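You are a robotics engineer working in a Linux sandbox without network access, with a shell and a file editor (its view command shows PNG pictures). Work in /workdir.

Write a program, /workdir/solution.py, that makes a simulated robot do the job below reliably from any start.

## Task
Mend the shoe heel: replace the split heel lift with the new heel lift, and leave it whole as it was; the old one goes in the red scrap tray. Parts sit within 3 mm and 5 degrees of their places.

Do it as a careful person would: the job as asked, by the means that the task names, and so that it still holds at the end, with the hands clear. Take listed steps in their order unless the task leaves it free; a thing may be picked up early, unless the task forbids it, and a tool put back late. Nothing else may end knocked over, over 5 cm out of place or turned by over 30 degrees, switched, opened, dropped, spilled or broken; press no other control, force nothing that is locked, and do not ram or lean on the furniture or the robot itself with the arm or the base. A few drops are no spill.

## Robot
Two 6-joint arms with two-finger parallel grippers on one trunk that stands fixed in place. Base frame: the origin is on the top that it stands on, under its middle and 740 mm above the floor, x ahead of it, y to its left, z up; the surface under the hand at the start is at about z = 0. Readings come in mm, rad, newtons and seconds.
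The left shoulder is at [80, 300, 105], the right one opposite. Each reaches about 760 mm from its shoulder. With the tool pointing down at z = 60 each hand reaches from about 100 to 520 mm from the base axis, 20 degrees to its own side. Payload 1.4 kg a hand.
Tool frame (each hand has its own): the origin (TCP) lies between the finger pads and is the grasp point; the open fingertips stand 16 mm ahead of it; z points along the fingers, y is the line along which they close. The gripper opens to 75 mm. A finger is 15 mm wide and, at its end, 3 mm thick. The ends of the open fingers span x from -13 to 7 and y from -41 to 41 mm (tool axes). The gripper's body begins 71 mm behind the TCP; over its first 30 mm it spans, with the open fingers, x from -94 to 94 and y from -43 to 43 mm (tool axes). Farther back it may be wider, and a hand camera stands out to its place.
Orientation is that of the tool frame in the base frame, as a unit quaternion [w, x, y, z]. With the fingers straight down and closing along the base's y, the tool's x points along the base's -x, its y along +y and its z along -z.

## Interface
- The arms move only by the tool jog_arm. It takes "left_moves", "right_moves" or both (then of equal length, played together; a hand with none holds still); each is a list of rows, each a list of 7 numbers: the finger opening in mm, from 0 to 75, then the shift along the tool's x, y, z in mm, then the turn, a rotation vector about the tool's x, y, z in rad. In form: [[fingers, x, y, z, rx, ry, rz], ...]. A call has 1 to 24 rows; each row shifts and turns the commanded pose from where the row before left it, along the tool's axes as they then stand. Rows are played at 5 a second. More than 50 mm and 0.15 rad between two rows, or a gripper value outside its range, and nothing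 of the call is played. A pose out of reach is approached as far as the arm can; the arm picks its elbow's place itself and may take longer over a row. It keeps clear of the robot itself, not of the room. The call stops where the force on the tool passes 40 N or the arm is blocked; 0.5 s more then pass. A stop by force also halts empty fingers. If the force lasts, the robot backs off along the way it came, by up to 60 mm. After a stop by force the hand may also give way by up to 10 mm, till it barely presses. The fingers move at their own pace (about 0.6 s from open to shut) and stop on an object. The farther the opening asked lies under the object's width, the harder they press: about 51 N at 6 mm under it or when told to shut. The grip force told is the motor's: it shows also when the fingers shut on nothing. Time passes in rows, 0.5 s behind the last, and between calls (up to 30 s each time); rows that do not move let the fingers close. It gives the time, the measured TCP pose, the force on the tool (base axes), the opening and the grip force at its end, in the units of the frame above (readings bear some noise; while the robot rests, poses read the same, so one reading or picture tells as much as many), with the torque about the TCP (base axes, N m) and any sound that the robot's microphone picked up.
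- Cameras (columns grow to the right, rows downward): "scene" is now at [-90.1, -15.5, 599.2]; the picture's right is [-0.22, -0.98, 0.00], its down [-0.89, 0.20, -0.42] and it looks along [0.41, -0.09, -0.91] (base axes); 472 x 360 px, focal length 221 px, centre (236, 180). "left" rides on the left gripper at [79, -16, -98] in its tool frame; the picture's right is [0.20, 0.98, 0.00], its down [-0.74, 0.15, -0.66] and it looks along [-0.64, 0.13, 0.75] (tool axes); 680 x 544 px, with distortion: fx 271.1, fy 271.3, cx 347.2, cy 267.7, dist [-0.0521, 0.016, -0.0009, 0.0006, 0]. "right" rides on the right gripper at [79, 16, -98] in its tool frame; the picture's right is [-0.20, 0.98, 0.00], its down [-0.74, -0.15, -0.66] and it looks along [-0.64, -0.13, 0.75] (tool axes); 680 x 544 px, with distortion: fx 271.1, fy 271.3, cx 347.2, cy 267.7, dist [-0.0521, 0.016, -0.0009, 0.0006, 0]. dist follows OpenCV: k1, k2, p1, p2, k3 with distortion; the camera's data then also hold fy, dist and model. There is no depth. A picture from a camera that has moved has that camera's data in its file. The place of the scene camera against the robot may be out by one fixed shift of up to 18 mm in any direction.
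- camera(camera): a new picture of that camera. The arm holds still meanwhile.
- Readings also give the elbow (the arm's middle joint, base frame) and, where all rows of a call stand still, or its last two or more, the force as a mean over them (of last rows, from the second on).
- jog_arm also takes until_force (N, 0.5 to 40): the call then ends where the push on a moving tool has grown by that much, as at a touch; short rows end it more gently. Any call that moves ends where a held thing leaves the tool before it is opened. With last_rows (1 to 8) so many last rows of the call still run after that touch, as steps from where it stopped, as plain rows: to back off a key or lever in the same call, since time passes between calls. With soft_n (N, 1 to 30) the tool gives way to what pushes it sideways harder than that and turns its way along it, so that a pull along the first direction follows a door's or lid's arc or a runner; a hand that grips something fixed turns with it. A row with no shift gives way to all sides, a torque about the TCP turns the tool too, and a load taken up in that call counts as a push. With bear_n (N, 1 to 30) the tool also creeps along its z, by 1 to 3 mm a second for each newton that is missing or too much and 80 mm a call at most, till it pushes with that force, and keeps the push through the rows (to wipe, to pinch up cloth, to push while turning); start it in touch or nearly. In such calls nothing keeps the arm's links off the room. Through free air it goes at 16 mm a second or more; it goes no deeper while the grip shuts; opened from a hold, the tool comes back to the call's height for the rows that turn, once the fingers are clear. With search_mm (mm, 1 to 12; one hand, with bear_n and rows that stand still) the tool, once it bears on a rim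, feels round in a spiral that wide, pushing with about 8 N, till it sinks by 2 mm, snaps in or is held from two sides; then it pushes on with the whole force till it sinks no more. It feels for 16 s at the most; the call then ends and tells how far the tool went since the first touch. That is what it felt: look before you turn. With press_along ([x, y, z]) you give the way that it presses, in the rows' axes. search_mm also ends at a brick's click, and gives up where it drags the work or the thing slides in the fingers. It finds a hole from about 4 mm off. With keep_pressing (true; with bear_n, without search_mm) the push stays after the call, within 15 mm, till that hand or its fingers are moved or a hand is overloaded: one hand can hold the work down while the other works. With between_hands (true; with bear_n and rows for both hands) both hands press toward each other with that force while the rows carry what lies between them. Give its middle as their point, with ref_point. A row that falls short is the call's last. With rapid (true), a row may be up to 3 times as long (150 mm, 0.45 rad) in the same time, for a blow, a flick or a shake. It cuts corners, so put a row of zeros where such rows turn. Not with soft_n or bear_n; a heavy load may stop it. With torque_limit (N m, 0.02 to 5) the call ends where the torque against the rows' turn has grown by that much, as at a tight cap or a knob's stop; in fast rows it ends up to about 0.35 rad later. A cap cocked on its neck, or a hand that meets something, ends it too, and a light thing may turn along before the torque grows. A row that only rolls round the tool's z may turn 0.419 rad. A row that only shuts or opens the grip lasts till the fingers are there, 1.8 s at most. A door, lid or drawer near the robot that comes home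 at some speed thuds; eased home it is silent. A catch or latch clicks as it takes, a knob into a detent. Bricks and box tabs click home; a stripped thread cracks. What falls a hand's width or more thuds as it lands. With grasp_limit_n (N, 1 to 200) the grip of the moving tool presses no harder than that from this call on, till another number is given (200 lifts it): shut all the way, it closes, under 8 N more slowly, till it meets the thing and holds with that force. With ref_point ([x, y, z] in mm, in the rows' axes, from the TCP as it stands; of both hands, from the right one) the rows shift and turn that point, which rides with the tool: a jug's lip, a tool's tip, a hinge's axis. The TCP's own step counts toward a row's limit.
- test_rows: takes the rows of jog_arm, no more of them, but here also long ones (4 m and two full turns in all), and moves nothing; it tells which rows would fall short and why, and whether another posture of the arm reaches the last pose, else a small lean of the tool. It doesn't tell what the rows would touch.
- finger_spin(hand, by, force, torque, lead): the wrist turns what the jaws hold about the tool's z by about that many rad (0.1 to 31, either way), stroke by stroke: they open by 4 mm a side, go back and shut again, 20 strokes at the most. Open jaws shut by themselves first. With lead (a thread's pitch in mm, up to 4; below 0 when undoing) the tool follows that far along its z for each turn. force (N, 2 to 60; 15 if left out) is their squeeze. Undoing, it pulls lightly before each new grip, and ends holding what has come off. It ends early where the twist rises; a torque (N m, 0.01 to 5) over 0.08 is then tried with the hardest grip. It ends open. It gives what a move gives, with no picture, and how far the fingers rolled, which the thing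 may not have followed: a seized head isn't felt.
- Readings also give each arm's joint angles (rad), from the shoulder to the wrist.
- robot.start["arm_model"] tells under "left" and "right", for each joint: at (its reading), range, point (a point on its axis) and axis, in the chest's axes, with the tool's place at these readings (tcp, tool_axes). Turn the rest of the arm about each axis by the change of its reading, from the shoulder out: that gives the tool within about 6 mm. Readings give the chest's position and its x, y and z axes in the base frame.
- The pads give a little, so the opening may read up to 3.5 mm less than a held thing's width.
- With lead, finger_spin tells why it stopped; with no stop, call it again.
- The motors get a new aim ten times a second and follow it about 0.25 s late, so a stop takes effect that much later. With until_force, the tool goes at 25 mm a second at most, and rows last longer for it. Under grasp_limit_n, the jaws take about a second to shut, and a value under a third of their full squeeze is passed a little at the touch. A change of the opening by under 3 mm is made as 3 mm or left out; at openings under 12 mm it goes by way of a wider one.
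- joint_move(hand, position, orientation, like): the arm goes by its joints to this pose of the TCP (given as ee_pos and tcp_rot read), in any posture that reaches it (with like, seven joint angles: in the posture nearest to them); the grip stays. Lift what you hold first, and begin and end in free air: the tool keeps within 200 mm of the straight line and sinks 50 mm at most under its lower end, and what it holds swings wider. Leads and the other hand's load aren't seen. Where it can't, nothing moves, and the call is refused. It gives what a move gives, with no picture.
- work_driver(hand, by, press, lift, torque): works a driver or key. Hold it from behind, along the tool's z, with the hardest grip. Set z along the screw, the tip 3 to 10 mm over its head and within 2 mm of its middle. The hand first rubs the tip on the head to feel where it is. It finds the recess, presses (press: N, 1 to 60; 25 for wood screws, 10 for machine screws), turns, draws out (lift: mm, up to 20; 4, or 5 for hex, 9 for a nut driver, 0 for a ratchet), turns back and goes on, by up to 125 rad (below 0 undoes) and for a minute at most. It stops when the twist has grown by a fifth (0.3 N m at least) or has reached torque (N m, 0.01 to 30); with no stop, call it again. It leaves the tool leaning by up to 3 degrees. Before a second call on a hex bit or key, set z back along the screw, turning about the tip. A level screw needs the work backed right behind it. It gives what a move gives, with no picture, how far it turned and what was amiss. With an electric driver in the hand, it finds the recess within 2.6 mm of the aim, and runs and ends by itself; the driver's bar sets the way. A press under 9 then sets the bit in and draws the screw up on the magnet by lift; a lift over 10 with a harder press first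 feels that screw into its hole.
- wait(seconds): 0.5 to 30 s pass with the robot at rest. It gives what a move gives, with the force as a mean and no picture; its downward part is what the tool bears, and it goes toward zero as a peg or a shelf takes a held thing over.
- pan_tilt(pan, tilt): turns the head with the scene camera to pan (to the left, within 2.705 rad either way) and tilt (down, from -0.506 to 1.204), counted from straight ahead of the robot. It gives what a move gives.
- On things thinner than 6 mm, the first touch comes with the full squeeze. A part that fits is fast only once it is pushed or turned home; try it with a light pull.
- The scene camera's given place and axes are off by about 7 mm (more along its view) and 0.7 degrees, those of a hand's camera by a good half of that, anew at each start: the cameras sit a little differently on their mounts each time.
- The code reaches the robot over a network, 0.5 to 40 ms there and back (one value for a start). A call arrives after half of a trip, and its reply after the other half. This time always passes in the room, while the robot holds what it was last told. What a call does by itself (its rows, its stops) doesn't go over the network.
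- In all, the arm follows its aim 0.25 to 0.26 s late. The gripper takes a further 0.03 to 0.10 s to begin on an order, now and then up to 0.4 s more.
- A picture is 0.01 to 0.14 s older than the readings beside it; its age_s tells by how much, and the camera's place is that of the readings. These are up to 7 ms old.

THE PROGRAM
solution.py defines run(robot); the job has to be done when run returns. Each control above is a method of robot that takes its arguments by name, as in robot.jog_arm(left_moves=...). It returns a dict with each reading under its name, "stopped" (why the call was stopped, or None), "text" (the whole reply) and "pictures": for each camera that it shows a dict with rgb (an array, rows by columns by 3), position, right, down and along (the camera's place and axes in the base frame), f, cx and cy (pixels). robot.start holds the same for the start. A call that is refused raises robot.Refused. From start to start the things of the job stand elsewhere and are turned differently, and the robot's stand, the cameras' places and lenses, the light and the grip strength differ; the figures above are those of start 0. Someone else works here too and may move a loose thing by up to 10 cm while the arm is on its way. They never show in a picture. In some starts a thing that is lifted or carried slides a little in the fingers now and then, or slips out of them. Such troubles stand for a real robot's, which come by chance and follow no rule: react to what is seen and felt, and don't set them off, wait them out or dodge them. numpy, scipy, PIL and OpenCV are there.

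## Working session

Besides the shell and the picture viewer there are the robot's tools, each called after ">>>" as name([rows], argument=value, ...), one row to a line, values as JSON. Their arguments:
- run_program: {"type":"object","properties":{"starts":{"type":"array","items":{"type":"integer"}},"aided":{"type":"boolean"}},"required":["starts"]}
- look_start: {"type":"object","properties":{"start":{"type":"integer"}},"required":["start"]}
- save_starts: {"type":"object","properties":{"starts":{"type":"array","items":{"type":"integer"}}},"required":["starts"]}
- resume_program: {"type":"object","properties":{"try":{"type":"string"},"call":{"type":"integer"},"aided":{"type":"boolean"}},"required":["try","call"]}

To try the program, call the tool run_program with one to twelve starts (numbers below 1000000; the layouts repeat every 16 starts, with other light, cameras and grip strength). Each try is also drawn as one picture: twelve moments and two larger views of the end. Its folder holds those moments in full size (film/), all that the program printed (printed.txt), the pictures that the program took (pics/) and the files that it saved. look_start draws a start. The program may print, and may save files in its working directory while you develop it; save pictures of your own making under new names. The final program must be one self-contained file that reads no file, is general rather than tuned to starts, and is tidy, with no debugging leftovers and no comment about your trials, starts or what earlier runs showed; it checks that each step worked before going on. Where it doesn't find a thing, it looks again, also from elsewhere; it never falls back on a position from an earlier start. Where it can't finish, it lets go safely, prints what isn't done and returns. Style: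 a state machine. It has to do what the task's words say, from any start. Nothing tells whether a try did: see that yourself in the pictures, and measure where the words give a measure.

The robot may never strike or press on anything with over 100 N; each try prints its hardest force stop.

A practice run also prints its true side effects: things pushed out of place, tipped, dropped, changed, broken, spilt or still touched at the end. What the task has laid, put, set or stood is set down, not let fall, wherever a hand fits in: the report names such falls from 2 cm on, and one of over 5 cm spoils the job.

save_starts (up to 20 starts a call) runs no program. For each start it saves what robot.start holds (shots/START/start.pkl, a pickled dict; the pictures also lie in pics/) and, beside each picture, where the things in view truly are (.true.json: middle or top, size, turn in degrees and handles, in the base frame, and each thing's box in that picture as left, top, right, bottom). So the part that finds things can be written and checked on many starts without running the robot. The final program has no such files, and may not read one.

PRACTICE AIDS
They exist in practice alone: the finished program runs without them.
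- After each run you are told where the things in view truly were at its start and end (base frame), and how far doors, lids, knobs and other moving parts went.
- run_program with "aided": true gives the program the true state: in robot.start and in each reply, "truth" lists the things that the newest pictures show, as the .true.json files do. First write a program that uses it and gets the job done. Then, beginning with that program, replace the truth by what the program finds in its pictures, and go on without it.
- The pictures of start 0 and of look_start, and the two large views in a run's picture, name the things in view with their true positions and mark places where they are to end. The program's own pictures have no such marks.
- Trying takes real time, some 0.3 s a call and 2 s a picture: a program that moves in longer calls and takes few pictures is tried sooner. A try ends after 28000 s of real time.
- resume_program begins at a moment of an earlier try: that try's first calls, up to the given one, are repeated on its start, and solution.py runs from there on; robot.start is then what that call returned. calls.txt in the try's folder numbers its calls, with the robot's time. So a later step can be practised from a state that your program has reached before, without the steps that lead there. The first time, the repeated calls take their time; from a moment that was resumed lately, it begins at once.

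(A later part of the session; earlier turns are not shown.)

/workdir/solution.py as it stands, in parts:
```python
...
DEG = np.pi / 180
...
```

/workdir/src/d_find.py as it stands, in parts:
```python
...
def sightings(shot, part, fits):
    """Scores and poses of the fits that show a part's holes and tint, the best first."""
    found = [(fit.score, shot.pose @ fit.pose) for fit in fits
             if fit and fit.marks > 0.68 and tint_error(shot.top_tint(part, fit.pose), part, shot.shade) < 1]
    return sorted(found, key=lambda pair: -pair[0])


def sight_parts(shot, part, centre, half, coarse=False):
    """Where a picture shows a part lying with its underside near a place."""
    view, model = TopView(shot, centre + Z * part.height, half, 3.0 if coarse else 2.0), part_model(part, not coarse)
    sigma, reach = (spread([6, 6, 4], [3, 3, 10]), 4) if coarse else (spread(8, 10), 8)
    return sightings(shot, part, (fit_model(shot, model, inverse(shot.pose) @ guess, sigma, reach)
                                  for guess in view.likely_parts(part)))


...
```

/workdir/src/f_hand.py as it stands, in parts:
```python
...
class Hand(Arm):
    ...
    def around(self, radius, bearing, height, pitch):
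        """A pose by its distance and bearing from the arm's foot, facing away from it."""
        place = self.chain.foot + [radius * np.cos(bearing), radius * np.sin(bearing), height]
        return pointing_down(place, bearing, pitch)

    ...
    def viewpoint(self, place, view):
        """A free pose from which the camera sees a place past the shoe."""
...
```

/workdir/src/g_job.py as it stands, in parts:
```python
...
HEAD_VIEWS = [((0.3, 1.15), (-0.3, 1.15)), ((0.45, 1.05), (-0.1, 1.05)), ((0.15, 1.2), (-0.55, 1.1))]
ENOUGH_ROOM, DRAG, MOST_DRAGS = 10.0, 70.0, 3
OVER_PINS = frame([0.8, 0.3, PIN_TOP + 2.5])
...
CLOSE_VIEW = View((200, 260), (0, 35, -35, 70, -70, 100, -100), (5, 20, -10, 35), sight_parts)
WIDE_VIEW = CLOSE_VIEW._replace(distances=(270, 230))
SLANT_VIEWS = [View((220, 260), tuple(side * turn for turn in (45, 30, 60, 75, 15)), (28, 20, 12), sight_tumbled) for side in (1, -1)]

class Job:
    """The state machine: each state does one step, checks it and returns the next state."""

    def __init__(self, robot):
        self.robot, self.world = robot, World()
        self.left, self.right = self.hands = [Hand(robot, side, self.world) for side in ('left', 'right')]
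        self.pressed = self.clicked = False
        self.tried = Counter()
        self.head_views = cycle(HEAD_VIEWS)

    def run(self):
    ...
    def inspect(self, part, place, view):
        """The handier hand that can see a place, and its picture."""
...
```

```bash
cd /workdir && cat src/d_find.py | sed -n 48,135p; cat build.sh dev_hook.py tmp/drop_hook.py resume.sh; diff tmp/src_032/g_job.py src/g_job.py; diff tmp/src_032/f_hand.py src/f_hand.py;  diff tmp/src_032/b_model.py src/b_model.py
```

```text
    def tray(self):
        """The pose at which the tray covers the most red and the least else, or None."""
        evidence = np.float32(self.open * np.where(self.tints[..., 1] > 0.45, 1, -1))
        reach, turns, votes = int(100 / self.cell), np.arange(12) * 15 * DEG, []
        for turn in turns:
            corners = cv2.boxPoints(((reach, reach), 2 * np.array(TRAY_HALF) / self.cell, turn / DEG))
            stencil = np.zeros((2 * reach + 1, 2 * reach + 1), np.float32)
            cv2.fillConvexPoly(stencil, np.int32(corners.round()), 1)
            stencil = cv2.GaussianBlur(stencil / stencil.sum(), (0, 0), 4 / self.cell)
            votes.append(cv2.filter2D(evidence, -1, stencil, borderType=cv2.BORDER_CONSTANT))
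        way, row, column = np.unravel_index(np.argmax(votes), np.shape(votes))
        return frame(self.places[row, column] * [1, 1, 0], Z * turns[way]) if np.max(votes) > 0.4 else None

    def leaflet(self):
        """The block that the leaflet fills, leaning back from the near edge of the largest white patch."""
        white = (self.tints[..., 0] > -0.15) & (self.tints[..., 1] < -0.1) & (self.tints[..., 2] < -0.12)
        count, labels, stats, _ = cv2.connectedComponentsWithStats(np.uint8(white & self.open))
        areas = stats[1:, cv2.CC_STAT_AREA] * self.cell ** 2
        if count < 2 or areas.max() < 150 ** 2:
            return None
        patch = np.float32(self.places[labels == 1 + areas.argmax()][:, :2])
        corners = cv2.approxPolyDP(cv2.convexHull(patch), 12, True)[:, 0]
        sides = np.roll(corners, -1, axis=0) - corners
        near = np.argmax(-sides[:, 1])
        foot = frame([*(corners[near] + sides[near] / 2), 0], Z * np.arctan2(sides[near, 0], -sides[near, 1]))
        half = max(np.linalg.norm(sides[near]) / 2, 215)
        return Block(foot @ frame(turn=Y * 20 * DEG), (0, -half, 0), (150, half, 300), 5.0)

    def room(self):
        """How far each place is from anything that is not bare table."""
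        wood = (np.abs(self.tints) < [0.7, 0.15, 0.17]).all(axis=2)
        marks = np.uint8(self.contrast > 0.05)
        _, labels, stats, _ = cv2.connectedComponentsWithStats(marks)
        marked = (labels > 0) & (stats[labels, cv2.CC_STAT_AREA] * self.cell ** 2 > 80)
        bare = np.pad(np.uint8(wood & self.open & ~marked), 1)
        return cv2.distanceTransform(bare, cv2.DIST_L2, 5)[1:-1, 1:-1] * self.cell


def tint_error(tints, part, shade):
    """Under 1 where a tint can be that of the part, darkened by no more than the shade."""
    low, high = np.array(part.tint) - [shade * X, 0 * X]
    return (np.abs(2 * tints - low - high) / (high - low)).max(axis=-1)


def sightings(shot, part, fits):
    """Scores and poses of the fits that show a part's holes and tint, the best first."""
    found = [(fit.score, shot.pose @ fit.pose) for fit in fits
             if fit and fit.marks > 0.68 and tint_error(shot.top_tint(part, fit.pose), part, shot.shade) < 1]
    return sorted(found, key=lambda pair: -pair[0])


def sight_parts(shot, part, centre, half, coarse=False):
    """Where a picture shows a part lying with its underside near a place."""
    view, model = TopView(shot, centre + Z * part.height, half, 3.0 if coarse else 2.0), part_model(part, not coarse)
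    sigma, reach = (spread([6, 6, 4], [3, 3, 10]), 4) if coarse else (spread(8, 10), 8)
    return sightings(shot, part, (fit_model(shot, model, inverse(shot.pose) @ guess, sigma, reach)
                                  for guess in view.likely_parts(part)))


def sight_tumbled(shot, part, centre, half):
    """Where a picture clearly shows a part that leans or stands on its edge near a place."""
    guesses = []
    for x, y in product(np.linspace(-0.6, 0.6, 3) * half, repeat=2):
        view = TopView(shot, centre + [x, y, 26], 0.6 * half, 3.0)
        guesses += view.likely_parts(part, 3, [turn for turn in TUMBLED_TURNS if turn[:3, 2] @ view.ray < -0.4], 15)
    fits = (fit_model(shot, part_model(part), inverse(shot.pose) @ guess, spread(10, 20), 8) for guess in guesses)
    return [(score, pose) for score, pose in sightings(shot, part, (fit for fit in fits if fit and fit.count > 50))
            if score > 0.86 and -10 < carry(pose, outline_of(part))[:, 2].min() - centre[2] < 25]


def shows_holes(shot, part, pose):
    fit = fit_model(shot, part_model(part._replace(holes=True)), inverse(shot.pose) @ pose, spread(2, 2), 3)
    return fit is not None and fit.marks > 0.6


def sight_stand(shot, stack, centre, half, coarse=False):
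    """The best fit of the stand, begun wherever the top of its stack seems to be."""
    top, height = stack[-1] if stack else SEAT, height_of(stack)
    view = TopView(shot, [*centre[:2], SEAT_Z + height], half, 3.0 if coarse else 2.0)
    sigma, reach, tries = (spread([6, 6, 10], [1, 1, 8]), 6, 3) if coarse else (spread(7, 4), 24, 24)
    return best_of(fit_model(shot, stand_model(stack), inverse(shot.pose) @ raised(guess, top.height - height),
                             sigma, reach, tries) for guess in view.likely_parts(top, 5 if coarse else 2))


def sight_tray(shots, centre, half):
    """The tray's pose from the first picture that shows it round a place, or None."""
    trays = (TopView(shot, [*centre[:2], 20.0], half, max(half / 150, 3.0)).tray() for shot in shots)
    return next((tray for tray in trays if tray is not None), None)
#!/bin/bash
cd /workdir
python3 - "$@" <<'PY'
import glob,sys
s='\n\n\n'.join(open(f).read().strip('\n') for f in sorted(glob.glob('src/[a-z]_*.py')))+'\n'
for f in sys.argv[1:]: s+=open(f).read()
compile(s,'solution.py','exec'); open('solution.py','w').write(s); print(s.count('\n'),'lines')
PY


# ---- DEV
import re as _re, time as _time
np.set_printoptions(precision=1, suppress=True, linewidth=200)
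VERBOSE = True
_log = []
def _p(*a):
    line = ' '.join(str(x) for x in a); _log.append(line)
class _Spy:
    def __init__(s, r): s.r = r; s.start = r.start; s.Refused = r.Refused; s.t = 0; s.n = 0; s.truth = {}
    def __getattr__(s, name):
        def call(**kw):
            rep = getattr(s.r, name)(**kw); s.t = rep.get('time', s.t); s.n += 1
            for t in rep.get('truth', []):
                if 'centre' in t: s.truth[t['name']] = t
            extra = {k: v for k, v in rep.items() if not _re.match(r'(left|right|chest|head|time|text|pictures|truth|age|stops)', k) and v}
            h = kw.get('hand') or kw.get('camera') or next((k[:-6] for k in kw if k.endswith('_moves')), None)
            if name == 'camera': _p(f'   #{s.n} camera', h, extra or '')
            elif h: _p(f'   #{s.n} {s.t}', name, h, len(kw.get(h+'_moves', [])), rep[h+'_ee_pos'], 'F', rep.get(h+'_mean force', rep[h+'_ft_force']), 'T', rep[h+'_ft_torque'], 'g', rep[h+'_opening'], rep[h+'_grasp_force'], extra or '')
            return rep
        return call
def _g(e): return f'{e[:3]} {e[3:]/DEG}'
def _wrap(cls, name, after):
    f = getattr(cls, name)
    def w(self, *a, **k):
        out = f(self, *a, **k); after(self, out, *a, **k); return out
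    w.__name__ = name; setattr(cls, name, w)
_fit = fit_model; _last = []
def fit_model(*a, **k):
    f = _fit(*a, **k)
    if f: _last.append(f'{f.score:.2f}/{f.count}')
    return f
def _fits():
    s = ' '.join(_last[-7:]); _last.clear(); return s
_wrap(Hand, 'see_stand', lambda s, o, *a, **k: _p('      stand', o, _fits(), s.stand[:3, 3], round(heading(s.stand)/DEG, 1), 'off', s.chain.offset/DEG, ('held@stand ' + _g(gap(s.stand, s.tool@s.in_hand))) if s.held else ''))
_wrap(Hand, 'see_held', lambda s, o, *a: _p('      held', s.held.name, _fits(), 'tips', carry(inverse(s.in_hand), Z*16), 'rot', turn_of(inverse(s.in_hand)@inverse(pointing_down((0, 0, 0), 0)))/DEG, 'tint', [round(float(v), 2) for v in a[0].top_tint(s.held, inverse(s.mount)@s.in_hand)]))
_wrap(Hand, 'see_part', lambda s, o, *a: _p('      part', a[1].name, _fits(), None if o is None else (o[:3, 3], round(heading(o)/DEG), round(tilt(o)/DEG), np.round(a[0].top_tint(a[1], inverse(a[0].pose)@o), 2).tolist())))
_wrap(Hand, 'approach', lambda s, o, g: _p('      approach err', (s.tool-g)[:3, 3]))
_wrap(Hand, 'push_down', lambda s, o, *a: _p('      push', a, round(o, 1), 'lag', (1e3*(s.chain.solve(s.aim, s.motors, -1)-s.motors)).round()))
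_wrap(Job, 'inspect', lambda s, o, part, place, *a: _p('    inspect', part.name, place, o[0] and o[0].side))
_wrap(Job, 'track_down', lambda s, o, part, *a: _p('    tracked', part.name, o, s.world.lying[part][:3, 3] if part in s.world.lying else ''))
_sp = sightings
def sightings(shot, part, *a):
    out = _sp(shot, part, *a); _p('      sighted', _fits(), [(round(float(s), 2), p[:3, 3].round().tolist(), round(tilt(p)/DEG)) for s, p in out]); return out
_wrap(Job, 'grips_for', lambda s, o, h, part, pose, direct=False: direct or _p('    grips', h.side, [(round(float(m), 1), round(float(r)), t, round(np.arcsin(-g[2, 0])/DEG)) for m, r, _, t, g in o[:4]]))
def _state(name):
    f = getattr(Job, name)
    def w(self):
        part = self.holder().held if self.holder() else self.wanted()
        _save(self); _p(f'== {name} {part.name if part else ""} t={self.robot.t} #{self.robot.n}'); _seq.append(f'{name}:{part.name.split()[0] if part else ""}#{self.robot.n}')
        try: return f(self)
        except Exception as e: _p('   !!', repr(e), _fits()); _seq[-1] += '!'; raise
    w.__name__ = name; setattr(Job, name, w)
_seq = []
for _n in ('survey', 'take_off', 'park', 'scrap', 'search', 'pick_up', 'put_on', 'press_home', 'recover', 'finish', 'turn_over', 'draw_out', 'check'):
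    if hasattr(Job, _n): _state(_n)
import pickle as _pk
_PARTS = {p.name: p for p in (TIP, SOUND, SPLIT, NEW)}
def _enc(x):
    if isinstance(x, Part): return ('#P', x.name)
    if isinstance(x, Block): return ('#B', tuple(x))
    if isinstance(x, dict): return ('#C' if isinstance(x, Counter) else '#D', [(_enc(k), _enc(v)) for k, v in x.items() if k not in ('pictures', 'truth')])
    if isinstance(x, (list, tuple, set)): return ('#' + type(x).__name__, [_enc(v) for v in x])
    return x
def _dec(x):
    if not isinstance(x, tuple): return x
    t, v = x
    if t == '#P': return _PARTS[v]
    if t == '#B': return Block(*v)
    if t in ('#D', '#C'): return (Counter if t == '#C' else dict)({_dec(k): _dec(w) for k, w in v})
    return {'#list': list, '#tuple': tuple, '#set': set}[t](_dec(w) for w in v)
_states = {}
def _own(o): return _enc({k: v for k, v in vars(o).items() if k not in ('robot', 'world', 'chain', 'left', 'right', 'hands', 'head_views')})
def _save(job): _states[job.robot.n] = _pk.dumps((_enc(job.robot.start), [_own(o) for o in (job, job.world, job.left, job.right, job.left.chain, job.right.chain)]))
RESUME = FIRST = None
def run(robot):
    spy = _Spy(robot)
    if RESUME:
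        start, own = _pk.loads(RESUME[1]); spy.start = _dec(start); spy.n = RESUME[0]
    job = Job(spy)
    if RESUME:
        for o, d in zip((job, job.world, job.left, job.right, job.left.chain, job.right.chain), own): vars(o).update(_dec(d))
        job.survey = job.choose
    try: FIRST(job) if FIRST else job.run()
    finally:
        _pk.dump(_states, open('states.pkl', 'wb')); open('log.txt', 'w').write('\n'.join(_log)); print(' '.join(_seq))

_send0 = Arm.send; _drop = {'rng': None, 'left': 4, 'rate': 0.012}
def _send(self, steps, **options):
    if _drop['rng'] is None: _drop['rng'] = np.random.default_rng(int(np.asarray(self.robot.start['pictures']['scene']['rgb'], np.int64).sum()) + self.robot.n)
    rng = _drop['rng']; moving = [k for k, s in enumerate(steps) if np.abs(s[:3]).sum() > 3]
    if self.held and not options and _drop['left'] and moving and self.held not in self.world.stack and self.tool[2, 3] > 45 and rng.random() < _drop['rate'] * len(moving):
        k = int(rng.choice(moving)); _drop['left'] -= 1
        rows = [[0.0 if i < k else 66.0, *map(float, s)] for i, s in enumerate(list(steps[:k + 2]))] + [[66.0] + [0.0] * 6] * 2
        self.reply = self.robot.jog_arm(**{f'{self.side}_moves': rows[:24]})
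        self.reply = self.robot.jog_arm(**{f'{self.side}_moves': [[0.0] * 7] * 5})
        self.aim = None
        t = self.robot.r.camera(camera='scene').get('truth', []) + self.robot.r.camera(camera=self.side).get('truth', []); self.robot.n += 2
        t = [(np.round(x['centre']).tolist(), round(x['yaw']), x.get('tilt')) for x in t if x['name'] == self.held.name and 'centre' in x][:1]
        _p('   DROP', self.held.name, self.tool[:3, 3], t); _seq.append(f'[DROP {self.tool[:3, 3].round()} -> {t}]')
        if self.reading('opening') > 20: raise Trouble('caught again')
        return
    _send0(self, steps, **options)
Arm.send = _send
#!/bin/bash
# resume.sh run call [extra hook]
cd /workdir
python3 - "$1" "$2" <<'PY'
import pickle,sys
s=pickle.load(open(f'runs/{sys.argv[1]}/states.pkl','rb')); n=int(sys.argv[2])
open('tmp/resume_hook.py','w').write(f'\nRESUME = ({n}, {s[n]!r})\n')
PY
./build.sh dev_hook.py tmp/resume_hook.py $3
5d4
< CLOSE_VIEW, WIDE_VIEW = (200, 260), (270, 230)  # distances of a hand camera from what it looks at
10a10,14
> # How a hand camera looks at a place: distances, turns and pitches (degrees) to try, and what it looks for.
> View = namedtuple('View', 'distances turns pitches sight')
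> CLOSE_VIEW = View((200, 260), (0, 35, -35, 70, -70, 100, -100), (5, 20, -10, 35), sight_parts)
> WIDE_VIEW = CLOSE_VIEW._replace(distances=(270, 230))
> SLANT_VIEWS = [View((220, 260), tuple(side * turn for turn in (45, 30, 60, 75, 15)), (28, 20, 12), sight_tumbled) for side in (1, -1)]
284c288
<         """Places to look for a part, and from how far: where it was last, where the head sees it, then all round."""
---
>         """Places and ways to look for a part: where it was last, where the head sees it, all round, and on edge."""
287a292
>         near = [] if last is None else [last * (X + Y) + 90 * way for way in (0 * X, X, -X, Y, -Y)]
290,291c295,298
<             yield last * (X + Y), CLOSE_VIEW
<         found = [pair for shot in self.scene_shots() for pair in sight_parts(shot, part, WORKPLACE, 500, True)]
---
>             yield near[0], CLOSE_VIEW
>         found = [(score, pose[:3, 3]) for shot in self.scene_shots()
>                  for score, pose in sight_parts(shot, part, WORKPLACE, 500, True)
>                  if clearance(pose[:3, 3], self.world.fixed) > 35]
293,295c300,301
<         clear = [pose[:3, 3] for score, pose in found if score > 0.9][:2]
<         vague = [pose[:3, 3] for score, pose in found if 0.75 < score <= 0.9][:3]
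<         near = [] if last is None else [last * (X + Y) + 90 * way for way in (X, -X, Y, -Y)]
---
>         clear = [place for score, place in found if score > 0.9][:2]
>         vague = [place for score, place in found if 0.75 < score <= 0.9][:3]
297,299c303,307
<         for hand in sorted(self.hands, key=lambda hand: hand is not self.owner(part)):
<             for radius, bearing in product((220, 380), (-60, -20, 20, 60, 100)):
<                 yield hand.around(radius, hand.outward * bearing * DEG, 0, 0)[:3, 3], WIDE_VIEW
---
>         hands = sorted(self.hands, key=lambda hand: hand is not self.owner(part))
>         all_round = [hand.around(radius, hand.outward * bearing * DEG, 0, 0)[:3, 3]
>                      for hand, radius, bearing in product(hands, (220, 380), (-60, -20, 20, 60, 100))]
>         yield from ((place, WIDE_VIEW) for place in all_round)
>         yield from product((*near, *beside, *all_round), SLANT_VIEWS)
314,315c322,323
<                 place, distances = pending.pop(0)
<                 if any(np.linalg.norm((place - other) / [40, 40, 10]) < 1 for other in seen):
---
>                 place, view = pending.pop(0)
>                 if any(way is view and np.linalg.norm((place - other) / [40, 40, 10]) < 1 for other, way in seen):
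317,319c325,327
<                 seen.append(place)
<                 hand, shot = self.inspect(part, place, distances)
<                 for score, pose in sight_parts(shot, part, place, 170) if hand else ():
---
>                 seen.append((place, view))
>                 hand, shot = self.inspect(part, place, view)
>                 for score, pose in view.sight(shot, part, place, 170) if hand else ():
321c329
<                     if score < part.clarity or self.world.taken(pose):
---
>                     if score < part.clarity or not self.world.is_vacant(pose):
326c334
<                     pending.append((pose[:3, 3], CLOSE_VIEW))
---
>                     pending.append((pose[:3, 3] * (X + Y) if view in SLANT_VIEWS else pose[:3, 3], view if view in SLANT_VIEWS else CLOSE_VIEW))
329c337
<     def inspect(self, part, place, distances):
---
>     def inspect(self, part, place, view):
335,336c343,344
<             with suppress(NoWay):
<                 viewpoint = hand.viewpoint(place, distances)
---
>             try:
>                 viewpoint = hand.viewpoint(place, view)
338,340c346,354
<                 shot = hand.look()
<                 hand.see_stand(shot, self.world.stack, whole=True)
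<                 return hand, shot
---
>             except NoWay:
>                 continue
>             except Trouble as trouble:
>                 print(f'inspect: {trouble}')
>                 self.recover()
>                 continue
>             shot = hand.look()
>             hand.see_stand(shot, self.world.stack, whole=True)
>             return hand, shot
33,35c33,36
<     def taken(self, pose):
<         """Whether a part is already known to lie at a pose."""
<         return any(size(gap(other, pose), 7, 20 * DEG) < 1 for other in self.lying.values())
---
>     def is_vacant(self, pose):
>         """Whether a part could lie at a pose: nothing else is known to be there."""
>         return (clearance(pose[:3, 3], self.fixed) > 0
>                 and all(size(gap(other, pose), 7, 20 * DEG) > 1 for other in self.lying.values()))
211c212
<     def viewpoint(self, place, distances):
---
>     def viewpoint(self, place, view):
214,222c215,221
<         for distance in distances:
<             for turn in np.array([0, 35, -35, 70, -70, 100, -100]) * DEG:
<                 for pitch in np.array([5, 20, -10, 35]) * DEG:
<                     pose = pointing_down(place, bearing + turn, pitch)
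<                     pose = pose @ frame(-self.mount[:3, 3] - distance * np.array([-0.36, 0, 0.93]))
<                     ray = np.linspace(carry(pose, self.mount[:3, 3]), place, 16)[:-4]
<                     if (self.chain.solve(pose) is not None and clearance(carry(pose, points), self.obstacles()) > 25
<                             and clearance(ray, shoe_blocks(self.stand)) > 15):
<                         return pose
---
>         for distance, turn, pitch in product(view.distances, view.turns, view.pitches):
>             pose = pointing_down(place, bearing + turn * DEG, pitch * DEG)
>             pose = pose @ frame(-self.mount[:3, 3] - distance * np.array([-0.36, 0, 0.93]))
>             ray = np.linspace(carry(pose, self.mount[:3, 3]), place, 16)[:-4]
>             if (self.chain.solve(pose) is not None and clearance(carry(pose, points), self.obstacles()) > 25
>                     and clearance(ray, shoe_blocks(self.stand)) > 15):
>                 return pose
11,13c11,13
< SOUND = Part('sound heel lift', 57.5, 56.0, 12.0, True, 0.78, ((-0.9, 0.08, -0.1), (0.1, 0.45, 0.25)))
< SPLIT = Part('split heel lift', 58.0, 58.0, 12.0, True, 0.85, ((-0.9, -0.32, -0.38), (0.1, -0.06, -0.1)))
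< NEW = Part('new heel lift', 58.0, 58.0, 12.0, True, 0.81, ((-0.1, -0.32, -0.17), (0.7, 0.1, 0.15)))
---
> SOUND = Part('sound heel lift', 57.5, 56.0, 12.0, True, 0.78, ((-1.0, 0.08, -0.12), (0.15, 0.45, 0.36)))
> SPLIT = Part('split heel lift', 58.0, 58.0, 12.0, True, 0.85, ((-0.9, -0.34, -0.42), (0.35, -0.08, -0.14)))
> NEW = Part('new heel lift', 58.0, 58.0, 12.0, True, 0.81, ((-0.1, -0.3, -0.17), (0.75, 0.1, 0.2)))
```

```bash
cd /workdir && rm -rf tmp/src_tumbled && cp -r src tmp/src_tumbled && cp tmp/src_032/d_find.py src/d_find.py && cat tmp/sub.py && python3 - <<'PY'
import re
def sub(path, old, new):
    s = open(path).read(); assert s.count(old) == 1, (path, old, s.count(old)); open(path, 'w').write(s.replace(old, new))
g='src/g_job.py'
s=open(g).read()
a=s.index("# How a hand camera looks at a place"); b=s.index("\n\nclass Job")
s=s[:a]+s[b:]
s=s.replace("ENOUGH_ROOM, DRAG, MOST_DRAGS", "CLOSE_VIEW, WIDE_VIEW = (200, 260), (270, 230)  # distances of a hand camera from what it looks at\nENOUGH_ROOM, DRAG, MOST_DRAGS",1)
open(g,'w').write(s)
sub(g,'"""Places and ways to look for a part: where it was last, where the head sees it, all round, and on edge."""','"""Places to look for a part, and from how far: where it was last, where the head sees it, then all round."""')
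sub(g,'''        all_round = [hand.around(radius, hand.outward * bearing * DEG, 0, 0)[:3, 3]
                     for hand, radius, bearing in product(hands, (220, 380), (-60, -20, 20, 60, 100))]
        yield from ((place, WIDE_VIEW) for place in all_round)
        yield from product((*near, *beside, *all_round), SLANT_VIEWS)
''','''        for hand, radius, bearing in product(hands, (220, 380), (-60, -20, 20, 60, 100)):
            yield hand.around(radius, hand.outward * bearing * DEG, 0, 0)[:3, 3], WIDE_VIEW
''')
sub(g,'''                place, view = pending.pop(0)
                if any(way is view and np.linalg.norm((place - other) / [40, 40, 10]) < 1 for other, way in seen):
                    continue
                seen.append((place, view))
                hand, shot = self.inspect(part, place, view)
                for score, pose in view.sight(shot, part, place, 170) if hand else ():
''','''                place, distances = pending.pop(0)
                if any(np.linalg.norm((place - other) / [40, 40, 10]) < 1 for other in seen):
                    continue
                seen.append(place)
                hand, shot = self.inspect(part, place, distances)
                for score, pose in sight_parts(shot, part, place, 170) if hand else ():
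''')
sub(g,"pending.append((pose[:3, 3] * (X + Y) if view in SLANT_VIEWS else pose[:3, 3], view if view in SLANT_VIEWS else CLOSE_VIEW))","pending.append((pose[:3, 3], CLOSE_VIEW))")
sub(g,"def inspect(self, part, place, view):","def inspect(self, part, place, distances):")
sub(g,"hand.viewpoint(place, view)","hand.viewpoint(place, distances)")
f='src/f_hand.py'
sub(f,"def viewpoint(self, place, view):","def viewpoint(self, place, distances):")
sub(f,"product(view.distances, view.turns, view.pitches)","product(distances, (0, 35, -35, 70, -70, 100, -100), (5, 20, -10, 35))")
h='dev_hook.py'
sub(h,"_sp = sightings\ndef sightings(shot, part, *a):","_sp = sight_parts\ndef sight_parts(shot, part, *a):")
PY
./build.sh && awk 'length>120' solution.py; python3 -m pyflakes solution.py 2>&1 | head; sed -n 1,14p src/g_job.py; diff tmp/solution_032.py solution.py
```

```text
def sub(p,a,b,n=1):
    p=p if '/' in p or p.startswith('dev') else next(f for f in __import__('glob').glob('src/*.py') if f.startswith('src/'+p+'_'))
    s=open(p).read(); assert s.count(a)==n,(p,a,s.count(a)); open(p,'w').write(s.replace(a,b))
def between(p,a,b,new):
    f=next(f for f in __import__('glob').glob('src/*.py') if f.startswith('src/'+p+'_'))
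    s=open(f).read(); i=s.index(a); k=s.index(b,i) if b else len(s); open(f,'w').write(s[:i]+new+s[k:])
1643 lines
python3.13: No module named pyflakes
# ---------------------------------------------------------------- the job

WORKPLACE = np.array([280.0, 0.0, 0.0])
HEAD_VIEWS = [((0.3, 1.15), (-0.3, 1.15)), ((0.45, 1.05), (-0.1, 1.05)), ((0.15, 1.2), (-0.55, 1.1))]
CLOSE_VIEW, WIDE_VIEW = (200, 260), (270, 230)  # distances of a hand camera from what it looks at
ENOUGH_ROOM, DRAG, MOST_DRAGS = 10.0, 70.0, 3
OVER_PINS = frame([0.8, 0.3, PIN_TOP + 2.5])
MOST_REPEATS, MOST_STEPS = 5, 120  # of one and the same failure, and of steps in all

Grip = namedtuple('Grip', 'merit room hand turn pose')


class Job:
    """The state machine: each state does one step, checks it and returns the next state."""
106,108c106,108
< SOUND = Part('sound heel lift', 57.5, 56.0, 12.0, True, 0.78, ((-0.9, 0.08, -0.1), (0.1, 0.45, 0.25)))
< SPLIT = Part('split heel lift', 58.0, 58.0, 12.0, True, 0.85, ((-0.9, -0.32, -0.38), (0.1, -0.06, -0.1)))
< NEW = Part('new heel lift', 58.0, 58.0, 12.0, True, 0.81, ((-0.1, -0.32, -0.17), (0.7, 0.1, 0.15)))
---
> SOUND = Part('sound heel lift', 57.5, 56.0, 12.0, True, 0.78, ((-1.0, 0.08, -0.12), (0.15, 0.45, 0.36)))
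> SPLIT = Part('split heel lift', 58.0, 58.0, 12.0, True, 0.85, ((-0.9, -0.34, -0.42), (0.35, -0.08, -0.14)))
> NEW = Part('new heel lift', 58.0, 58.0, 12.0, True, 0.81, ((-0.1, -0.3, -0.17), (0.75, 0.1, 0.2)))
880,882c880,883
<     def taken(self, pose):
<         """Whether a part is already known to lie at a pose."""
<         return any(size(gap(other, pose), 7, 20 * DEG) < 1 for other in self.lying.values())
---
>     def is_vacant(self, pose):
>         """Whether a part could lie at a pose: nothing else is known to be there."""
>         return (clearance(pose[:3, 3], self.fixed) > 0
>                 and all(size(gap(other, pose), 7, 20 * DEG) > 1 for other in self.lying.values()))
1061,1069c1062,1068
<         for distance in distances:
<             for turn in np.array([0, 35, -35, 70, -70, 100, -100]) * DEG:
<                 for pitch in np.array([5, 20, -10, 35]) * DEG:
<                     pose = pointing_down(place, bearing + turn, pitch)
<                     pose = pose @ frame(-self.mount[:3, 3] - distance * np.array([-0.36, 0, 0.93]))
<                     ray = np.linspace(carry(pose, self.mount[:3, 3]), place, 16)[:-4]
<                     if (self.chain.solve(pose) is not None and clearance(carry(pose, points), self.obstacles()) > 25
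<                             and clearance(ray, shoe_blocks(self.stand)) > 15):
<                         return pose
---
>         for distance, turn, pitch in product(distances, (0, 35, -35, 70, -70, 100, -100), (5, 20, -10, 35)):
>             pose = pointing_down(place, bearing + turn * DEG, pitch * DEG)
>             pose = pose @ frame(-self.mount[:3, 3] - distance * np.array([-0.36, 0, 0.93]))
>             ray = np.linspace(carry(pose, self.mount[:3, 3]), place, 16)[:-4]
>             if (self.chain.solve(pose) is not None and clearance(carry(pose, points), self.obstacles()) > 25
>                     and clearance(ray, shoe_blocks(self.stand)) > 15):
>                 return pose
1422a1422
>         near = [] if last is None else [last * (X + Y) + 90 * way for way in (0 * X, X, -X, Y, -Y)]
1425,1426c1425,1428
<             yield last * (X + Y), CLOSE_VIEW
<         found = [pair for shot in self.scene_shots() for pair in sight_parts(shot, part, WORKPLACE, 500, True)]
---
>             yield near[0], CLOSE_VIEW
>         found = [(score, pose[:3, 3]) for shot in self.scene_shots()
>                  for score, pose in sight_parts(shot, part, WORKPLACE, 500, True)
>                  if clearance(pose[:3, 3], self.world.fixed) > 35]
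1428,1430c1430,1431
<         clear = [pose[:3, 3] for score, pose in found if score > 0.9][:2]
<         vague = [pose[:3, 3] for score, pose in found if 0.75 < score <= 0.9][:3]
<         near = [] if last is None else [last * (X + Y) + 90 * way for way in (X, -X, Y, -Y)]
---
>         clear = [place for score, place in found if score > 0.9][:2]
>         vague = [place for score, place in found if 0.75 < score <= 0.9][:3]
1432,1434c1433,1435
<         for hand in sorted(self.hands, key=lambda hand: hand is not self.owner(part)):
<             for radius, bearing in product((220, 380), (-60, -20, 20, 60, 100)):
<                 yield hand.around(radius, hand.outward * bearing * DEG, 0, 0)[:3, 3], WIDE_VIEW
---
>         hands = sorted(self.hands, key=lambda hand: hand is not self.owner(part))
>         for hand, radius, bearing in product(hands, (220, 380), (-60, -20, 20, 60, 100)):
>             yield hand.around(radius, hand.outward * bearing * DEG, 0, 0)[:3, 3], WIDE_VIEW
1456c1457
<                     if score < part.clarity or self.world.taken(pose):
---
>                     if score < part.clarity or not self.world.is_vacant(pose):
1470c1471
<             with suppress(NoWay):
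---
>             try:
1473,1475c1474,1482
<                 shot = hand.look()
<                 hand.see_stand(shot, self.world.stack, whole=True)
<                 return hand, shot
---
>             except NoWay:
>                 continue
>             except Trouble as trouble:
>                 print(f'inspect: {trouble}')
>                 self.recover()
>                 continue
>             shot = hand.look()
>             hand.see_stand(shot, self.world.stack, whole=True)
>             return hand, shot
```

>>> run_program(starts=[128,129,130,131,132,133,134,135,136,137,138,139])

```text
start 128: the program ran to its end; ended at 295 s after 200 calls; force stops 0; side effects: none; picture: runs/035_start128/film.png
truly, at the start (base frame, mm): new heel lift middle [407.0, 247.0, 6.0], turned 49.0 degrees; sound heel lift middle [250.0, 71.0, 120.0], turned -90.0 degrees; rubber heel tip middle [250.0, 70.0, 132.0], turned -90.0 degrees; split heel lift middle [250.0, 71.0, 108.0], turned -90.0 degrees; red scrap tray top [320.0, -300.0, 4.0], turned -90.0 degrees; red scrap tray middle [320.0, -300.0, 15.0], turned -90.0 degrees; narrow heel lift middle [312.0, 350.0, 22.0], turned 0.0 degrees; lift board middle [310.0, 300.0, 8.0], turned -90.0 degrees; leaflet middle [608.0, 265.0, 133.0], turned -88.0 degrees; mended loafer middle [578.0, -387.0, 44.0], turned -82.0 degrees; mended loafer middle [682.0, -373.0, 44.0], turned -82.0 degrees
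truly, at the end (base frame, mm): new heel lift middle [250.0, 71.0, 108.0], turned -90.0 degrees; sound heel lift middle [250.0, 71.0, 120.0], turned -90.0 degrees; rubber heel tip middle [250.0, 70.0, 132.0], turned -90.0 degrees; split heel lift middle [319.0, -306.0, 10.0], turned 178.0 degrees; red scrap tray top [320.0, -300.0, 4.0], turned -90.0 degrees; narrow heel lift middle [312.0, 350.0, 22.0], turned 0.0 degrees
The heel is mended and the split lift lies in the tray.

start 129: the program ran to its end; ended at 326 s after 216 calls; force stops 0; side effects: none; picture: runs/035_start129/film.png
truly, at the start (base frame, mm): new heel lift middle [216.0, 308.0, 6.0], turned 168.0 degrees; sound heel lift middle [250.0, 171.0, 120.0], turned -90.0 degrees; rubber heel tip middle [250.0, 170.0, 132.0], turned -90.0 degrees; split heel lift middle [250.0, 171.0, 108.0], turned -90.0 degrees; red scrap tray top [320.0, -200.0, 4.0], turned -90.0 degrees; red scrap tray middle [320.0, -200.0, 15.0], turned -90.0 degrees; mended loafer middle [578.0, -287.0, 44.0], turned -82.0 degrees; lift board middle [310.0, 400.0, 8.0], turned -90.0 degrees; narrow heel lift middle [312.0, 450.0, 22.0], turned 0.0 degrees; leaflet middle [519.0, 473.0, 133.0], turned -98.0 degrees; mended loafer middle [682.0, -273.0, 44.0], turned -82.0 degrees
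truly, at the end (base frame, mm): new heel lift middle [249.0, 171.0, 108.0], turned -90.0 degrees; sound heel lift middle [250.0, 171.0, 120.0], turned -90.0 degrees; rubber heel tip middle [250.0, 170.0, 132.0], turned -89.0 degrees; split heel lift middle [326.0, -200.0, 10.0], turned -160.0 degrees; red scrap tray top [320.0, -200.0, 4.0], turned -90.0 degrees; narrow heel lift middle [312.0, 450.0, 22.0], turned 0.0 degrees; lift board middle [310.0, 400.0, 8.0], turned -90.0 degrees
The heel is mended and the split lift lies in the tray.

start 130: the program ran to its end; ended at 326 s after 211 calls; force stops 0; side effects: none; picture: runs/035_start130/film.png
truly, at the start (base frame, mm): new heel lift middle [195.0, 198.0, 6.0], turned 155.0 degrees; sound heel lift middle [250.0, 71.0, 120.0], turned -90.0 degrees; rubber heel tip middle [250.0, 70.0, 132.0], turned -90.0 degrees; split heel lift middle [250.0, 71.0, 108.0], turned -90.0 degrees; red scrap tray top [320.0, -300.0, 4.0], turned -90.0 degrees; red scrap tray middle [320.0, -300.0, 15.0], turned -90.0 degrees; narrow heel lift middle [312.0, 350.0, 22.0], turned 0.0 degrees; lift board middle [310.0, 300.0, 8.0], turned -90.0 degrees; leaflet middle [607.0, 388.0, 133.0], turned -104.0 degrees; mended loafer middle [578.0, -387.0, 44.0], turned -82.0 degrees; mended loafer middle [682.0, -373.0, 44.0], turned -82.0 degrees
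truly, at the end (base frame, mm): new heel lift middle [249.0, 71.0, 108.0], turned -90.0 degrees; sound heel lift middle [250.0, 71.0, 120.0], turned -90.0 degrees; rubber heel tip middle [250.0, 70.0, 132.0], turned -90.0 degrees; split heel lift middle [316.0, -306.0, 10.0], turned 179.0 degrees; red scrap tray top [320.0, -300.0, 4.0], turned -90.0 degrees; narrow heel lift middle [312.0, 350.0, 22.0], turned 0.0 degrees
The heel is mended and the split lift lies in the tray.

start 131: the program ran to its end; ended at 332 s after 219 calls; force stops 0; side effects: none; picture: runs/035_start131/film.png
truly, at the start (base frame, mm): new heel lift middle [187.0, 155.0, 6.0], turned -6.0 degrees; sound heel lift middle [250.0, 71.0, 120.0], turned -90.0 degrees; rubber heel tip middle [250.0, 70.0, 132.0], turned -90.0 degrees; split heel lift middle [250.0, 71.0, 108.0], turned -90.0 degrees; red scrap tray top [320.0, -300.0, 4.0], turned -90.0 degrees; red scrap tray middle [320.0, -300.0, 15.0], turned -90.0 degrees; narrow heel lift middle [312.0, 350.0, 22.0], turned 0.0 degrees; lift board middle [310.0, 300.0, 8.0], turned -90.0 degrees; leaflet middle [588.0, 236.0, 133.0], turned -81.0 degrees; mended loafer middle [578.0, -387.0, 44.0], turned -82.0 degrees; mended loafer middle [682.0, -373.0, 44.0], turned -82.0 degrees
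truly, at the end (base frame, mm): new heel lift middle [250.0, 71.0, 108.0], turned -90.0 degrees; sound heel lift middle [249.0, 70.0, 120.0], turned -90.0 degrees; rubber heel tip middle [250.0, 70.0, 132.0], turned -89.0 degrees; split heel lift middle [315.0, -303.0, 10.0], turned 178.0 degrees; red scrap tray top [320.0, -300.0, 4.0], turned -90.0 degrees; narrow heel lift middle [312.0, 350.0, 22.0], turned 0.0 degrees
The heel is mended and the split lift lies in the tray.

start 132: the program ran to its end; ended at 282 s after 202 calls; force stops 0; side effects: none; picture: runs/035_start132/film.png
truly, at the start (base frame, mm): new heel lift middle [184.0, 164.0, 6.0], turned -144.0 degrees; sound heel lift middle [250.0, 71.0, 120.0], turned -90.0 degrees; rubber heel tip middle [250.0, 70.0, 132.0], turned -90.0 degrees; split heel lift middle [250.0, 71.0, 108.0], turned -90.0 degrees; red scrap tray top [320.0, -300.0, 4.0], turned -90.0 degrees; red scrap tray middle [320.0, -300.0, 15.0], turned -90.0 degrees; narrow heel lift middle [312.0, 350.0, 22.0], turned 0.0 degrees; lift board middle [310.0, 300.0, 8.0], turned -90.0 degrees; leaflet middle [585.0, 238.0, 133.0], turned -94.0 degrees; mended loafer middle [578.0, -387.0, 44.0], turned -82.0 degrees; mended loafer middle [682.0, -373.0, 44.0], turned -82.0 degrees
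truly, at the end (base frame, mm): new heel lift middle [250.0, 71.0, 108.0], turned -90.0 degrees; sound heel lift middle [250.0, 70.0, 120.0], turned -90.0 degrees; rubber heel tip middle [250.0, 70.0, 132.0], turned -90.0 degrees; split heel lift middle [319.0, -300.0, 10.0], turned 179.0 degrees; red scrap tray top [320.0, -300.0, 4.0], turned -90.0 degrees; narrow heel lift middle [312.0, 350.0, 22.0], turned 0.0 degrees; lift board middle [310.0, 300.0, 8.0], turned -90.0 degrees
park: the sound heel lift slipped out of the fingers
The heel is mended and the split lift lies in the tray.

start 133: the program ran to its end; ended at 310 s after 207 calls; force stops 0; side effects: none; picture: runs/035_start133/film.png
truly, at the start (base frame, mm): new heel lift middle [246.0, 182.0, 16.0], turned 16.0 degrees; sound heel lift middle [150.0, 21.0, 120.0], turned -90.0 degrees; rubber heel tip middle [150.0, 20.0, 132.0], turned -90.0 degrees; split heel lift middle [150.0, 21.0, 108.0], turned -90.0 degrees; red scrap tray top [220.0, -350.0, 4.0], turned -90.0 degrees; narrow heel lift middle [196.0, 294.0, 22.0], turned 6.0 degrees; lift board middle [199.0, 245.0, 8.0], turned -84.0 degrees; leaflet middle [475.0, 347.0, 133.0], turned -96.0 degrees; mended loafer middle [478.0, -437.0, 44.0], turned -82.0 degrees; red scrap tray middle [220.0, -350.0, 15.0], turned -90.0 degrees; mended loafer middle [582.0, -423.0, 44.0], turned -82.0 degrees
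truly, at the end (base frame, mm): new heel lift middle [150.0, 21.0, 108.0], turned -90.0 degrees; sound heel lift middle [150.0, 21.0, 120.0], turned -90.0 degrees; rubber heel tip middle [150.0, 20.0, 132.0], turned -90.0 degrees; split heel lift middle [218.0, -353.0, 10.0], turned -157.0 degrees; red scrap tray top [220.0, -350.0, 4.0], turned -90.0 degrees; red scrap tray middle [220.0, -350.0, 15.0], turned -90.0 degrees; narrow heel lift middle [193.0, 300.0, 22.0], turned 6.0 degrees; lift board middle [197.0, 249.0, 8.0], turned -84.0 degrees
pick_up: the sound heel lift is not where it was
The heel is mended and the split lift lies in the tray.

start 134: the program ran to its end; ended at 346 s after 233 calls; force stops 0; side effects: none; picture: runs/035_start134/film.png
truly, at the start (base frame, mm): new heel lift middle [371.0, 175.0, 10.0], turned 174.0 degrees; sound heel lift middle [200.0, 21.0, 120.0], turned -90.0 degrees; rubber heel tip middle [200.0, 20.0, 132.0], turned -90.0 degrees; split heel lift middle [200.0, 21.0, 108.0], turned -90.0 degrees; red scrap tray top [270.0, -350.0, 4.0], turned -90.0 degrees; red scrap tray middle [270.0, -350.0, 15.0], turned -90.0 degrees; narrow heel lift middle [252.0, 200.0, 22.0], turned 36.0 degrees; leaflet middle [569.0, 178.0, 133.0], turned -82.0 degrees; lift board middle [281.0, 159.0, 8.0], turned -54.0 degrees; mended loafer middle [528.0, -437.0, 44.0], turned -82.0 degrees; mended loafer middle [632.0, -423.0, 44.0], turned -82.0 degrees
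truly, at the end (base frame, mm): new heel lift middle [200.0, 21.0, 108.0], turned -90.0 degrees; sound heel lift middle [200.0, 21.0, 120.0], turned -90.0 degrees; rubber heel tip middle [200.0, 20.0, 132.0], turned -90.0 degrees; split heel lift middle [266.0, -353.0, 10.0], turned 165.0 degrees; red scrap tray top [270.0, -350.0, 4.0], turned -90.0 degrees; red scrap tray middle [270.0, -350.0, 15.0], turned -90.0 degrees
The heel is mended and the split lift lies in the tray.

start 135: the program ran to its end; ended at 299 s after 202 calls; force stops 0; side effects: none; picture: runs/035_start135/film.png
truly, at the start (base frame, mm): new heel lift middle [261.0, 258.0, 6.0], turned -68.0 degrees; sound heel lift middle [200.0, 71.0, 120.0], turned -90.0 degrees; rubber heel tip middle [200.0, 70.0, 132.0], turned -90.0 degrees; split heel lift middle [200.0, 71.0, 108.0], turned -90.0 degrees; red scrap tray top [270.0, -300.0, 4.0], turned -90.0 degrees; leaflet middle [541.0, 242.0, 133.0], turned -87.0 degrees; red scrap tray middle [270.0, -300.0, 15.0], turned -90.0 degrees; mended loafer middle [528.0, -387.0, 44.0], turned -82.0 degrees; narrow heel lift middle [239.0, 384.0, 22.0], turned -33.0 degrees; lift board middle [211.0, 343.0, 8.0], turned -123.0 degrees; mended loafer middle [632.0, -373.0, 44.0], turned -82.0 degrees
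truly, at the end (base frame, mm): new heel lift middle [200.0, 71.0, 108.0], turned -90.0 degrees; sound heel lift middle [200.0, 70.0, 120.0], turned -91.0 degrees; rubber heel tip middle [200.0, 70.0, 132.0], turned -89.0 degrees; split heel lift middle [266.0, -305.0, 10.0], turned 176.0 degrees; red scrap tray top [270.0, -300.0, 4.0], turned -90.0 degrees; narrow heel lift middle [239.0, 384.0, 22.0], turned -33.0 degrees; lift board middle [211.0, 343.0, 8.0], turned -123.0 degrees; red scrap tray middle [270.0, -300.0, 15.0], turned -90.0 degrees
The heel is mended and the split lift lies in the tray.

start 136: the program ran to its end; ended at 360 s after 232 calls; force stops 0; side effects: none; picture: runs/035_start136/film.png
truly, at the start (base frame, mm): new heel lift middle [171.0, 220.0, 12.0], turned 117.0 degrees; sound heel lift middle [250.0, 171.0, 120.0], turned -90.0 degrees; rubber heel tip middle [250.0, 170.0, 132.0], turned -90.0 degrees; split heel lift middle [250.0, 171.0, 108.0], turned -90.0 degrees; red scrap tray top [320.0, -200.0, 4.0], turned -90.0 degrees; leaflet middle [551.0, 323.0, 133.0], turned -109.0 degrees; red scrap tray middle [320.0, -200.0, 15.0], turned -90.0 degrees; lift board middle [310.0, 400.0, 8.0], turned -90.0 degrees; mended loafer middle [578.0, -287.0, 44.0], turned -82.0 degrees; narrow heel lift middle [312.0, 450.0, 22.0], turned 0.0 degrees; mended loafer middle [682.0, -273.0, 44.0], turned -82.0 degrees
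truly, at the end (base frame, mm): new heel lift middle [250.0, 170.0, 108.0], turned -89.0 degrees; sound heel lift middle [250.0, 171.0, 120.0], turned -90.0 degrees; rubber heel tip middle [250.0, 170.0, 132.0], turned -89.0 degrees; split heel lift middle [318.0, -206.0, 10.0], turned -162.0 degrees; red scrap tray top [320.0, -200.0, 4.0], turned -90.0 degrees; narrow heel lift middle [312.0, 450.0, 22.0], turned 0.0 degrees; lift board middle [310.0, 400.0, 8.0], turned -90.0 degrees
draw_out: the new heel lift is not where it was
The heel is mended and the split lift lies in the tray.

start 137: the program ran to its end; ended at 291 s after 196 calls; force stops 0; side effects: none; picture: runs/035_start137/film.png
truly, at the start (base frame, mm): new heel lift middle [215.0, 220.0, 6.0], turned -91.0 degrees; sound heel lift middle [250.0, 21.0, 120.0], turned -90.0 degrees; rubber heel tip middle [250.0, 20.0, 132.0], turned -90.0 degrees; split heel lift middle [250.0, 21.0, 108.0], turned -90.0 degrees; red scrap tray top [320.0, -350.0, 4.0], turned -90.0 degrees; narrow heel lift middle [312.0, 300.0, 22.0], turned 0.0 degrees; lift board middle [310.0, 250.0, 8.0], turned -90.0 degrees; red scrap tray middle [320.0, -350.0, 15.0], turned -90.0 degrees; leaflet middle [635.0, 338.0, 133.0], turned -87.0 degrees; mended loafer middle [578.0, -437.0, 44.0], turned -82.0 degrees; mended loafer middle [682.0, -423.0, 44.0], turned -82.0 degrees
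truly, at the end (base frame, mm): new heel lift middle [250.0, 21.0, 108.0], turned -89.0 degrees; sound heel lift middle [250.0, 21.0, 120.0], turned -90.0 degrees; rubber heel tip middle [250.0, 20.0, 132.0], turned -90.0 degrees; split heel lift middle [319.0, -358.0, 10.0], turned 165.0 degrees; red scrap tray top [320.0, -350.0, 4.0], turned -90.0 degrees; red scrap tray middle [320.0, -350.0, 15.0], turned -90.0 degrees
The heel is mended and the split lift lies in the tray.

start 138: the program ran to its end; ended at 333 s after 222 calls; force stops 0; side effects: none; picture: runs/035_start138/film.png
truly, at the start (base frame, mm): new heel lift middle [403.0, 280.0, 6.0], turned -179.0 degrees; sound heel lift middle [250.0, 71.0, 120.0], turned -90.0 degrees; rubber heel tip middle [250.0, 70.0, 132.0], turned -90.0 degrees; split heel lift middle [250.0, 71.0, 108.0], turned -90.0 degrees; red scrap tray top [320.0, -300.0, 4.0], turned -90.0 degrees; red scrap tray middle [320.0, -300.0, 15.0], turned -90.0 degrees; narrow heel lift middle [312.0, 350.0, 22.0], turned 0.0 degrees; lift board middle [310.0, 300.0, 8.0], turned -90.0 degrees; leaflet middle [568.0, 348.0, 133.0], turned -96.0 degrees; mended loafer middle [578.0, -387.0, 44.0], turned -82.0 degrees; mended loafer middle [682.0, -373.0, 44.0], turned -82.0 degrees
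truly, at the end (base frame, mm): new heel lift middle [249.0, 71.0, 108.0], turned -90.0 degrees; sound heel lift middle [250.0, 71.0, 120.0], turned -89.0 degrees; rubber heel tip middle [250.0, 70.0, 132.0], turned -90.0 degrees; split heel lift middle [315.0, -305.0, 10.0], turned 180.0 degrees; red scrap tray top [320.0, -300.0, 4.0], turned -90.0 degrees; narrow heel lift middle [312.0, 350.0, 22.0], turned 0.0 degrees
The heel is mended and the split lift lies in the tray.

start 139: the program ran to its end; ended at 313 s after 212 calls; force stops 0; side effects: none; picture: runs/035_start139/film.png
truly, at the start (base frame, mm): new heel lift middle [343.0, 168.0, 11.0], turned -6.0 degrees; sound heel lift middle [250.0, 71.0, 120.0], turned -90.0 degrees; rubber heel tip middle [250.0, 70.0, 132.0], turned -90.0 degrees; split heel lift middle [250.0, 71.0, 108.0], turned -90.0 degrees; red scrap tray top [320.0, -300.0, 4.0], turned -90.0 degrees; red scrap tray middle [320.0, -300.0, 15.0], turned -90.0 degrees; narrow heel lift middle [307.0, 344.0, 22.0], turned -6.0 degrees; lift board middle [300.0, 294.0, 8.0], turned -96.0 degrees; leaflet middle [550.0, 328.0, 133.0], turned -86.0 degrees; mended loafer middle [578.0, -387.0, 44.0], turned -82.0 degrees; mended loafer middle [682.0, -373.0, 44.0], turned -82.0 degrees
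truly, at the end (base frame, mm): new heel lift middle [249.0, 71.0, 108.0], turned -90.0 degrees; sound heel lift middle [250.0, 70.0, 120.0], turned -90.0 degrees; rubber heel tip middle [250.0, 70.0, 132.0], turned -89.0 degrees; split heel lift middle [318.0, -301.0, 10.0], turned 177.0 degrees; red scrap tray top [320.0, -300.0, 4.0], turned -90.0 degrees; narrow heel lift middle [307.0, 344.0, 22.0], turned -6.0 degrees; lift board middle [300.0, 294.0, 8.0], turned -96.0 degrees
park: the rubber heel tip slipped out of the fingers
put_on: the new heel lift missed the pins
The heel is mended and the split lift lies in the tray.
```

```bash
cd /workdir && cp solution.py tmp/solution_035.py && rm -rf tmp/src_035 && cp -r src tmp/src_035 && ls runs/035_start139 && cat tmp/lib.py tmp/off.py
```

```text
calls.txt
film
film.png
pics
printed.txt
solution.py
import glob, pickle, sys, json, time, os
for f in sorted(glob.glob('src/[a-z]_*.py')): exec(compile(open(f).read(), f, 'exec'))
import vis
np.set_printoptions(precision=2,suppress=True,linewidth=170)
def pics(n,cam): return sorted(glob.glob(f'data/{n}/pics/*_{cam}.png'))
def truth(n): return json.load(open(f'data/{n}/truth2.json'))
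def tpose(t,part):
    p=frame(t['centre'],Z*t['yaw']*DEG); return p@frame(-centre_of(part))
def drawfit(s,model,pose,box=None,scale=2,gamma=.8,extra=()):
    o=Outline(s,model,pose);px=o.place(pose)[0];c=o.clarities(pose)>.4
    rgb=s.rgb.copy(); rgb[s.covered>0]=rgb[s.covered>0]*.7+[0,0,70]
    return vis.zoom({'rgb':rgb.clip(0,255).astype(np.uint8)},box or (0,0,s.width,s.height),scale,lines=extra,pts=[(px[c],(0,255,0)),(px[~c],(255,0,255))],gamma=gamma)
def tile(ims,cols):
    h=max(i.shape[0] for i in ims);w=max(i.shape[1] for i in ims);W=np.zeros((h*((len(ims)+cols-1)//cols),w*cols,3),np.uint8)
    for k,i in enumerate(ims): W[(k//cols)*h:(k//cols)*h+i.shape[0],(k%cols)*w:(k%cols)*w+i.shape[1]]=i
    return W
def cover_hand(s,hand,mount,opening):
    for side,o in finger_outlines(hand,opening):
        root=np.array([[x,y+opening/2,-66] for x in (-36,10) for y in (0,25)])*[1,side,1]
        s.cover(carry(inverse(mount),np.vstack([o,root])))
    s.cover(carry(inverse(mount),corners_of((-45,-60,-110),(25,60,-62))))
def handshot(f,hand,opening=75,mounts={}):
    d=os.path.dirname(f); 
    if (d,hand) not in mounts:
        s0=Shot(vis.load(f'{d}/000_{hand}.png')); mounts[d,hand]=inverse(fit_model(s0,finger_model(hand,75),inverse(MOUNTS[hand]),spread(4,.4),20).pose)
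    s=Shot(vis.load(f)); cover_hand(s,hand,mounts[d,hand],opening); s.mount=mounts[d,hand]; return s
def runpics(run):
    """call number -> picture file"""
    calls=[l.split() for l in open(f'runs/{run}/calls.txt')]
    ns=[int(c[0]) for c in calls if c[-1]=='camera']
    fs=[f for f in sorted(glob.glob(f'runs/{run}/pics/*.png'),key=lambda f:int(os.path.basename(f).split('_')[0])) if not os.path.basename(f).startswith('000')]
    assert len(ns)==len(fs),(len(ns),len(fs))
    return dict(zip(ns,fs))
exec(open('tmp/lib.py').read())
_h=open('dev_hook.py').read(); exec(_h[_h.index('import pickle as _pk'):_h.index('_states = {}')])
class FR:
    Refused=KeyError
def offjob(run,n):
    start,own=_pk.loads(pickle.load(open(f'runs/{run}/states.pkl','rb'))[n]); r=FR(); r.start=_dec(start); j=Job(r)
    for o,d in zip((j,j.world,j.left,j.right,j.left.chain,j.right.chain),own): vars(o).update(_dec(d))
    for h in j.hands:
        if 'offset' in vars(h): h.chain.offset=h.offset
    return j
```

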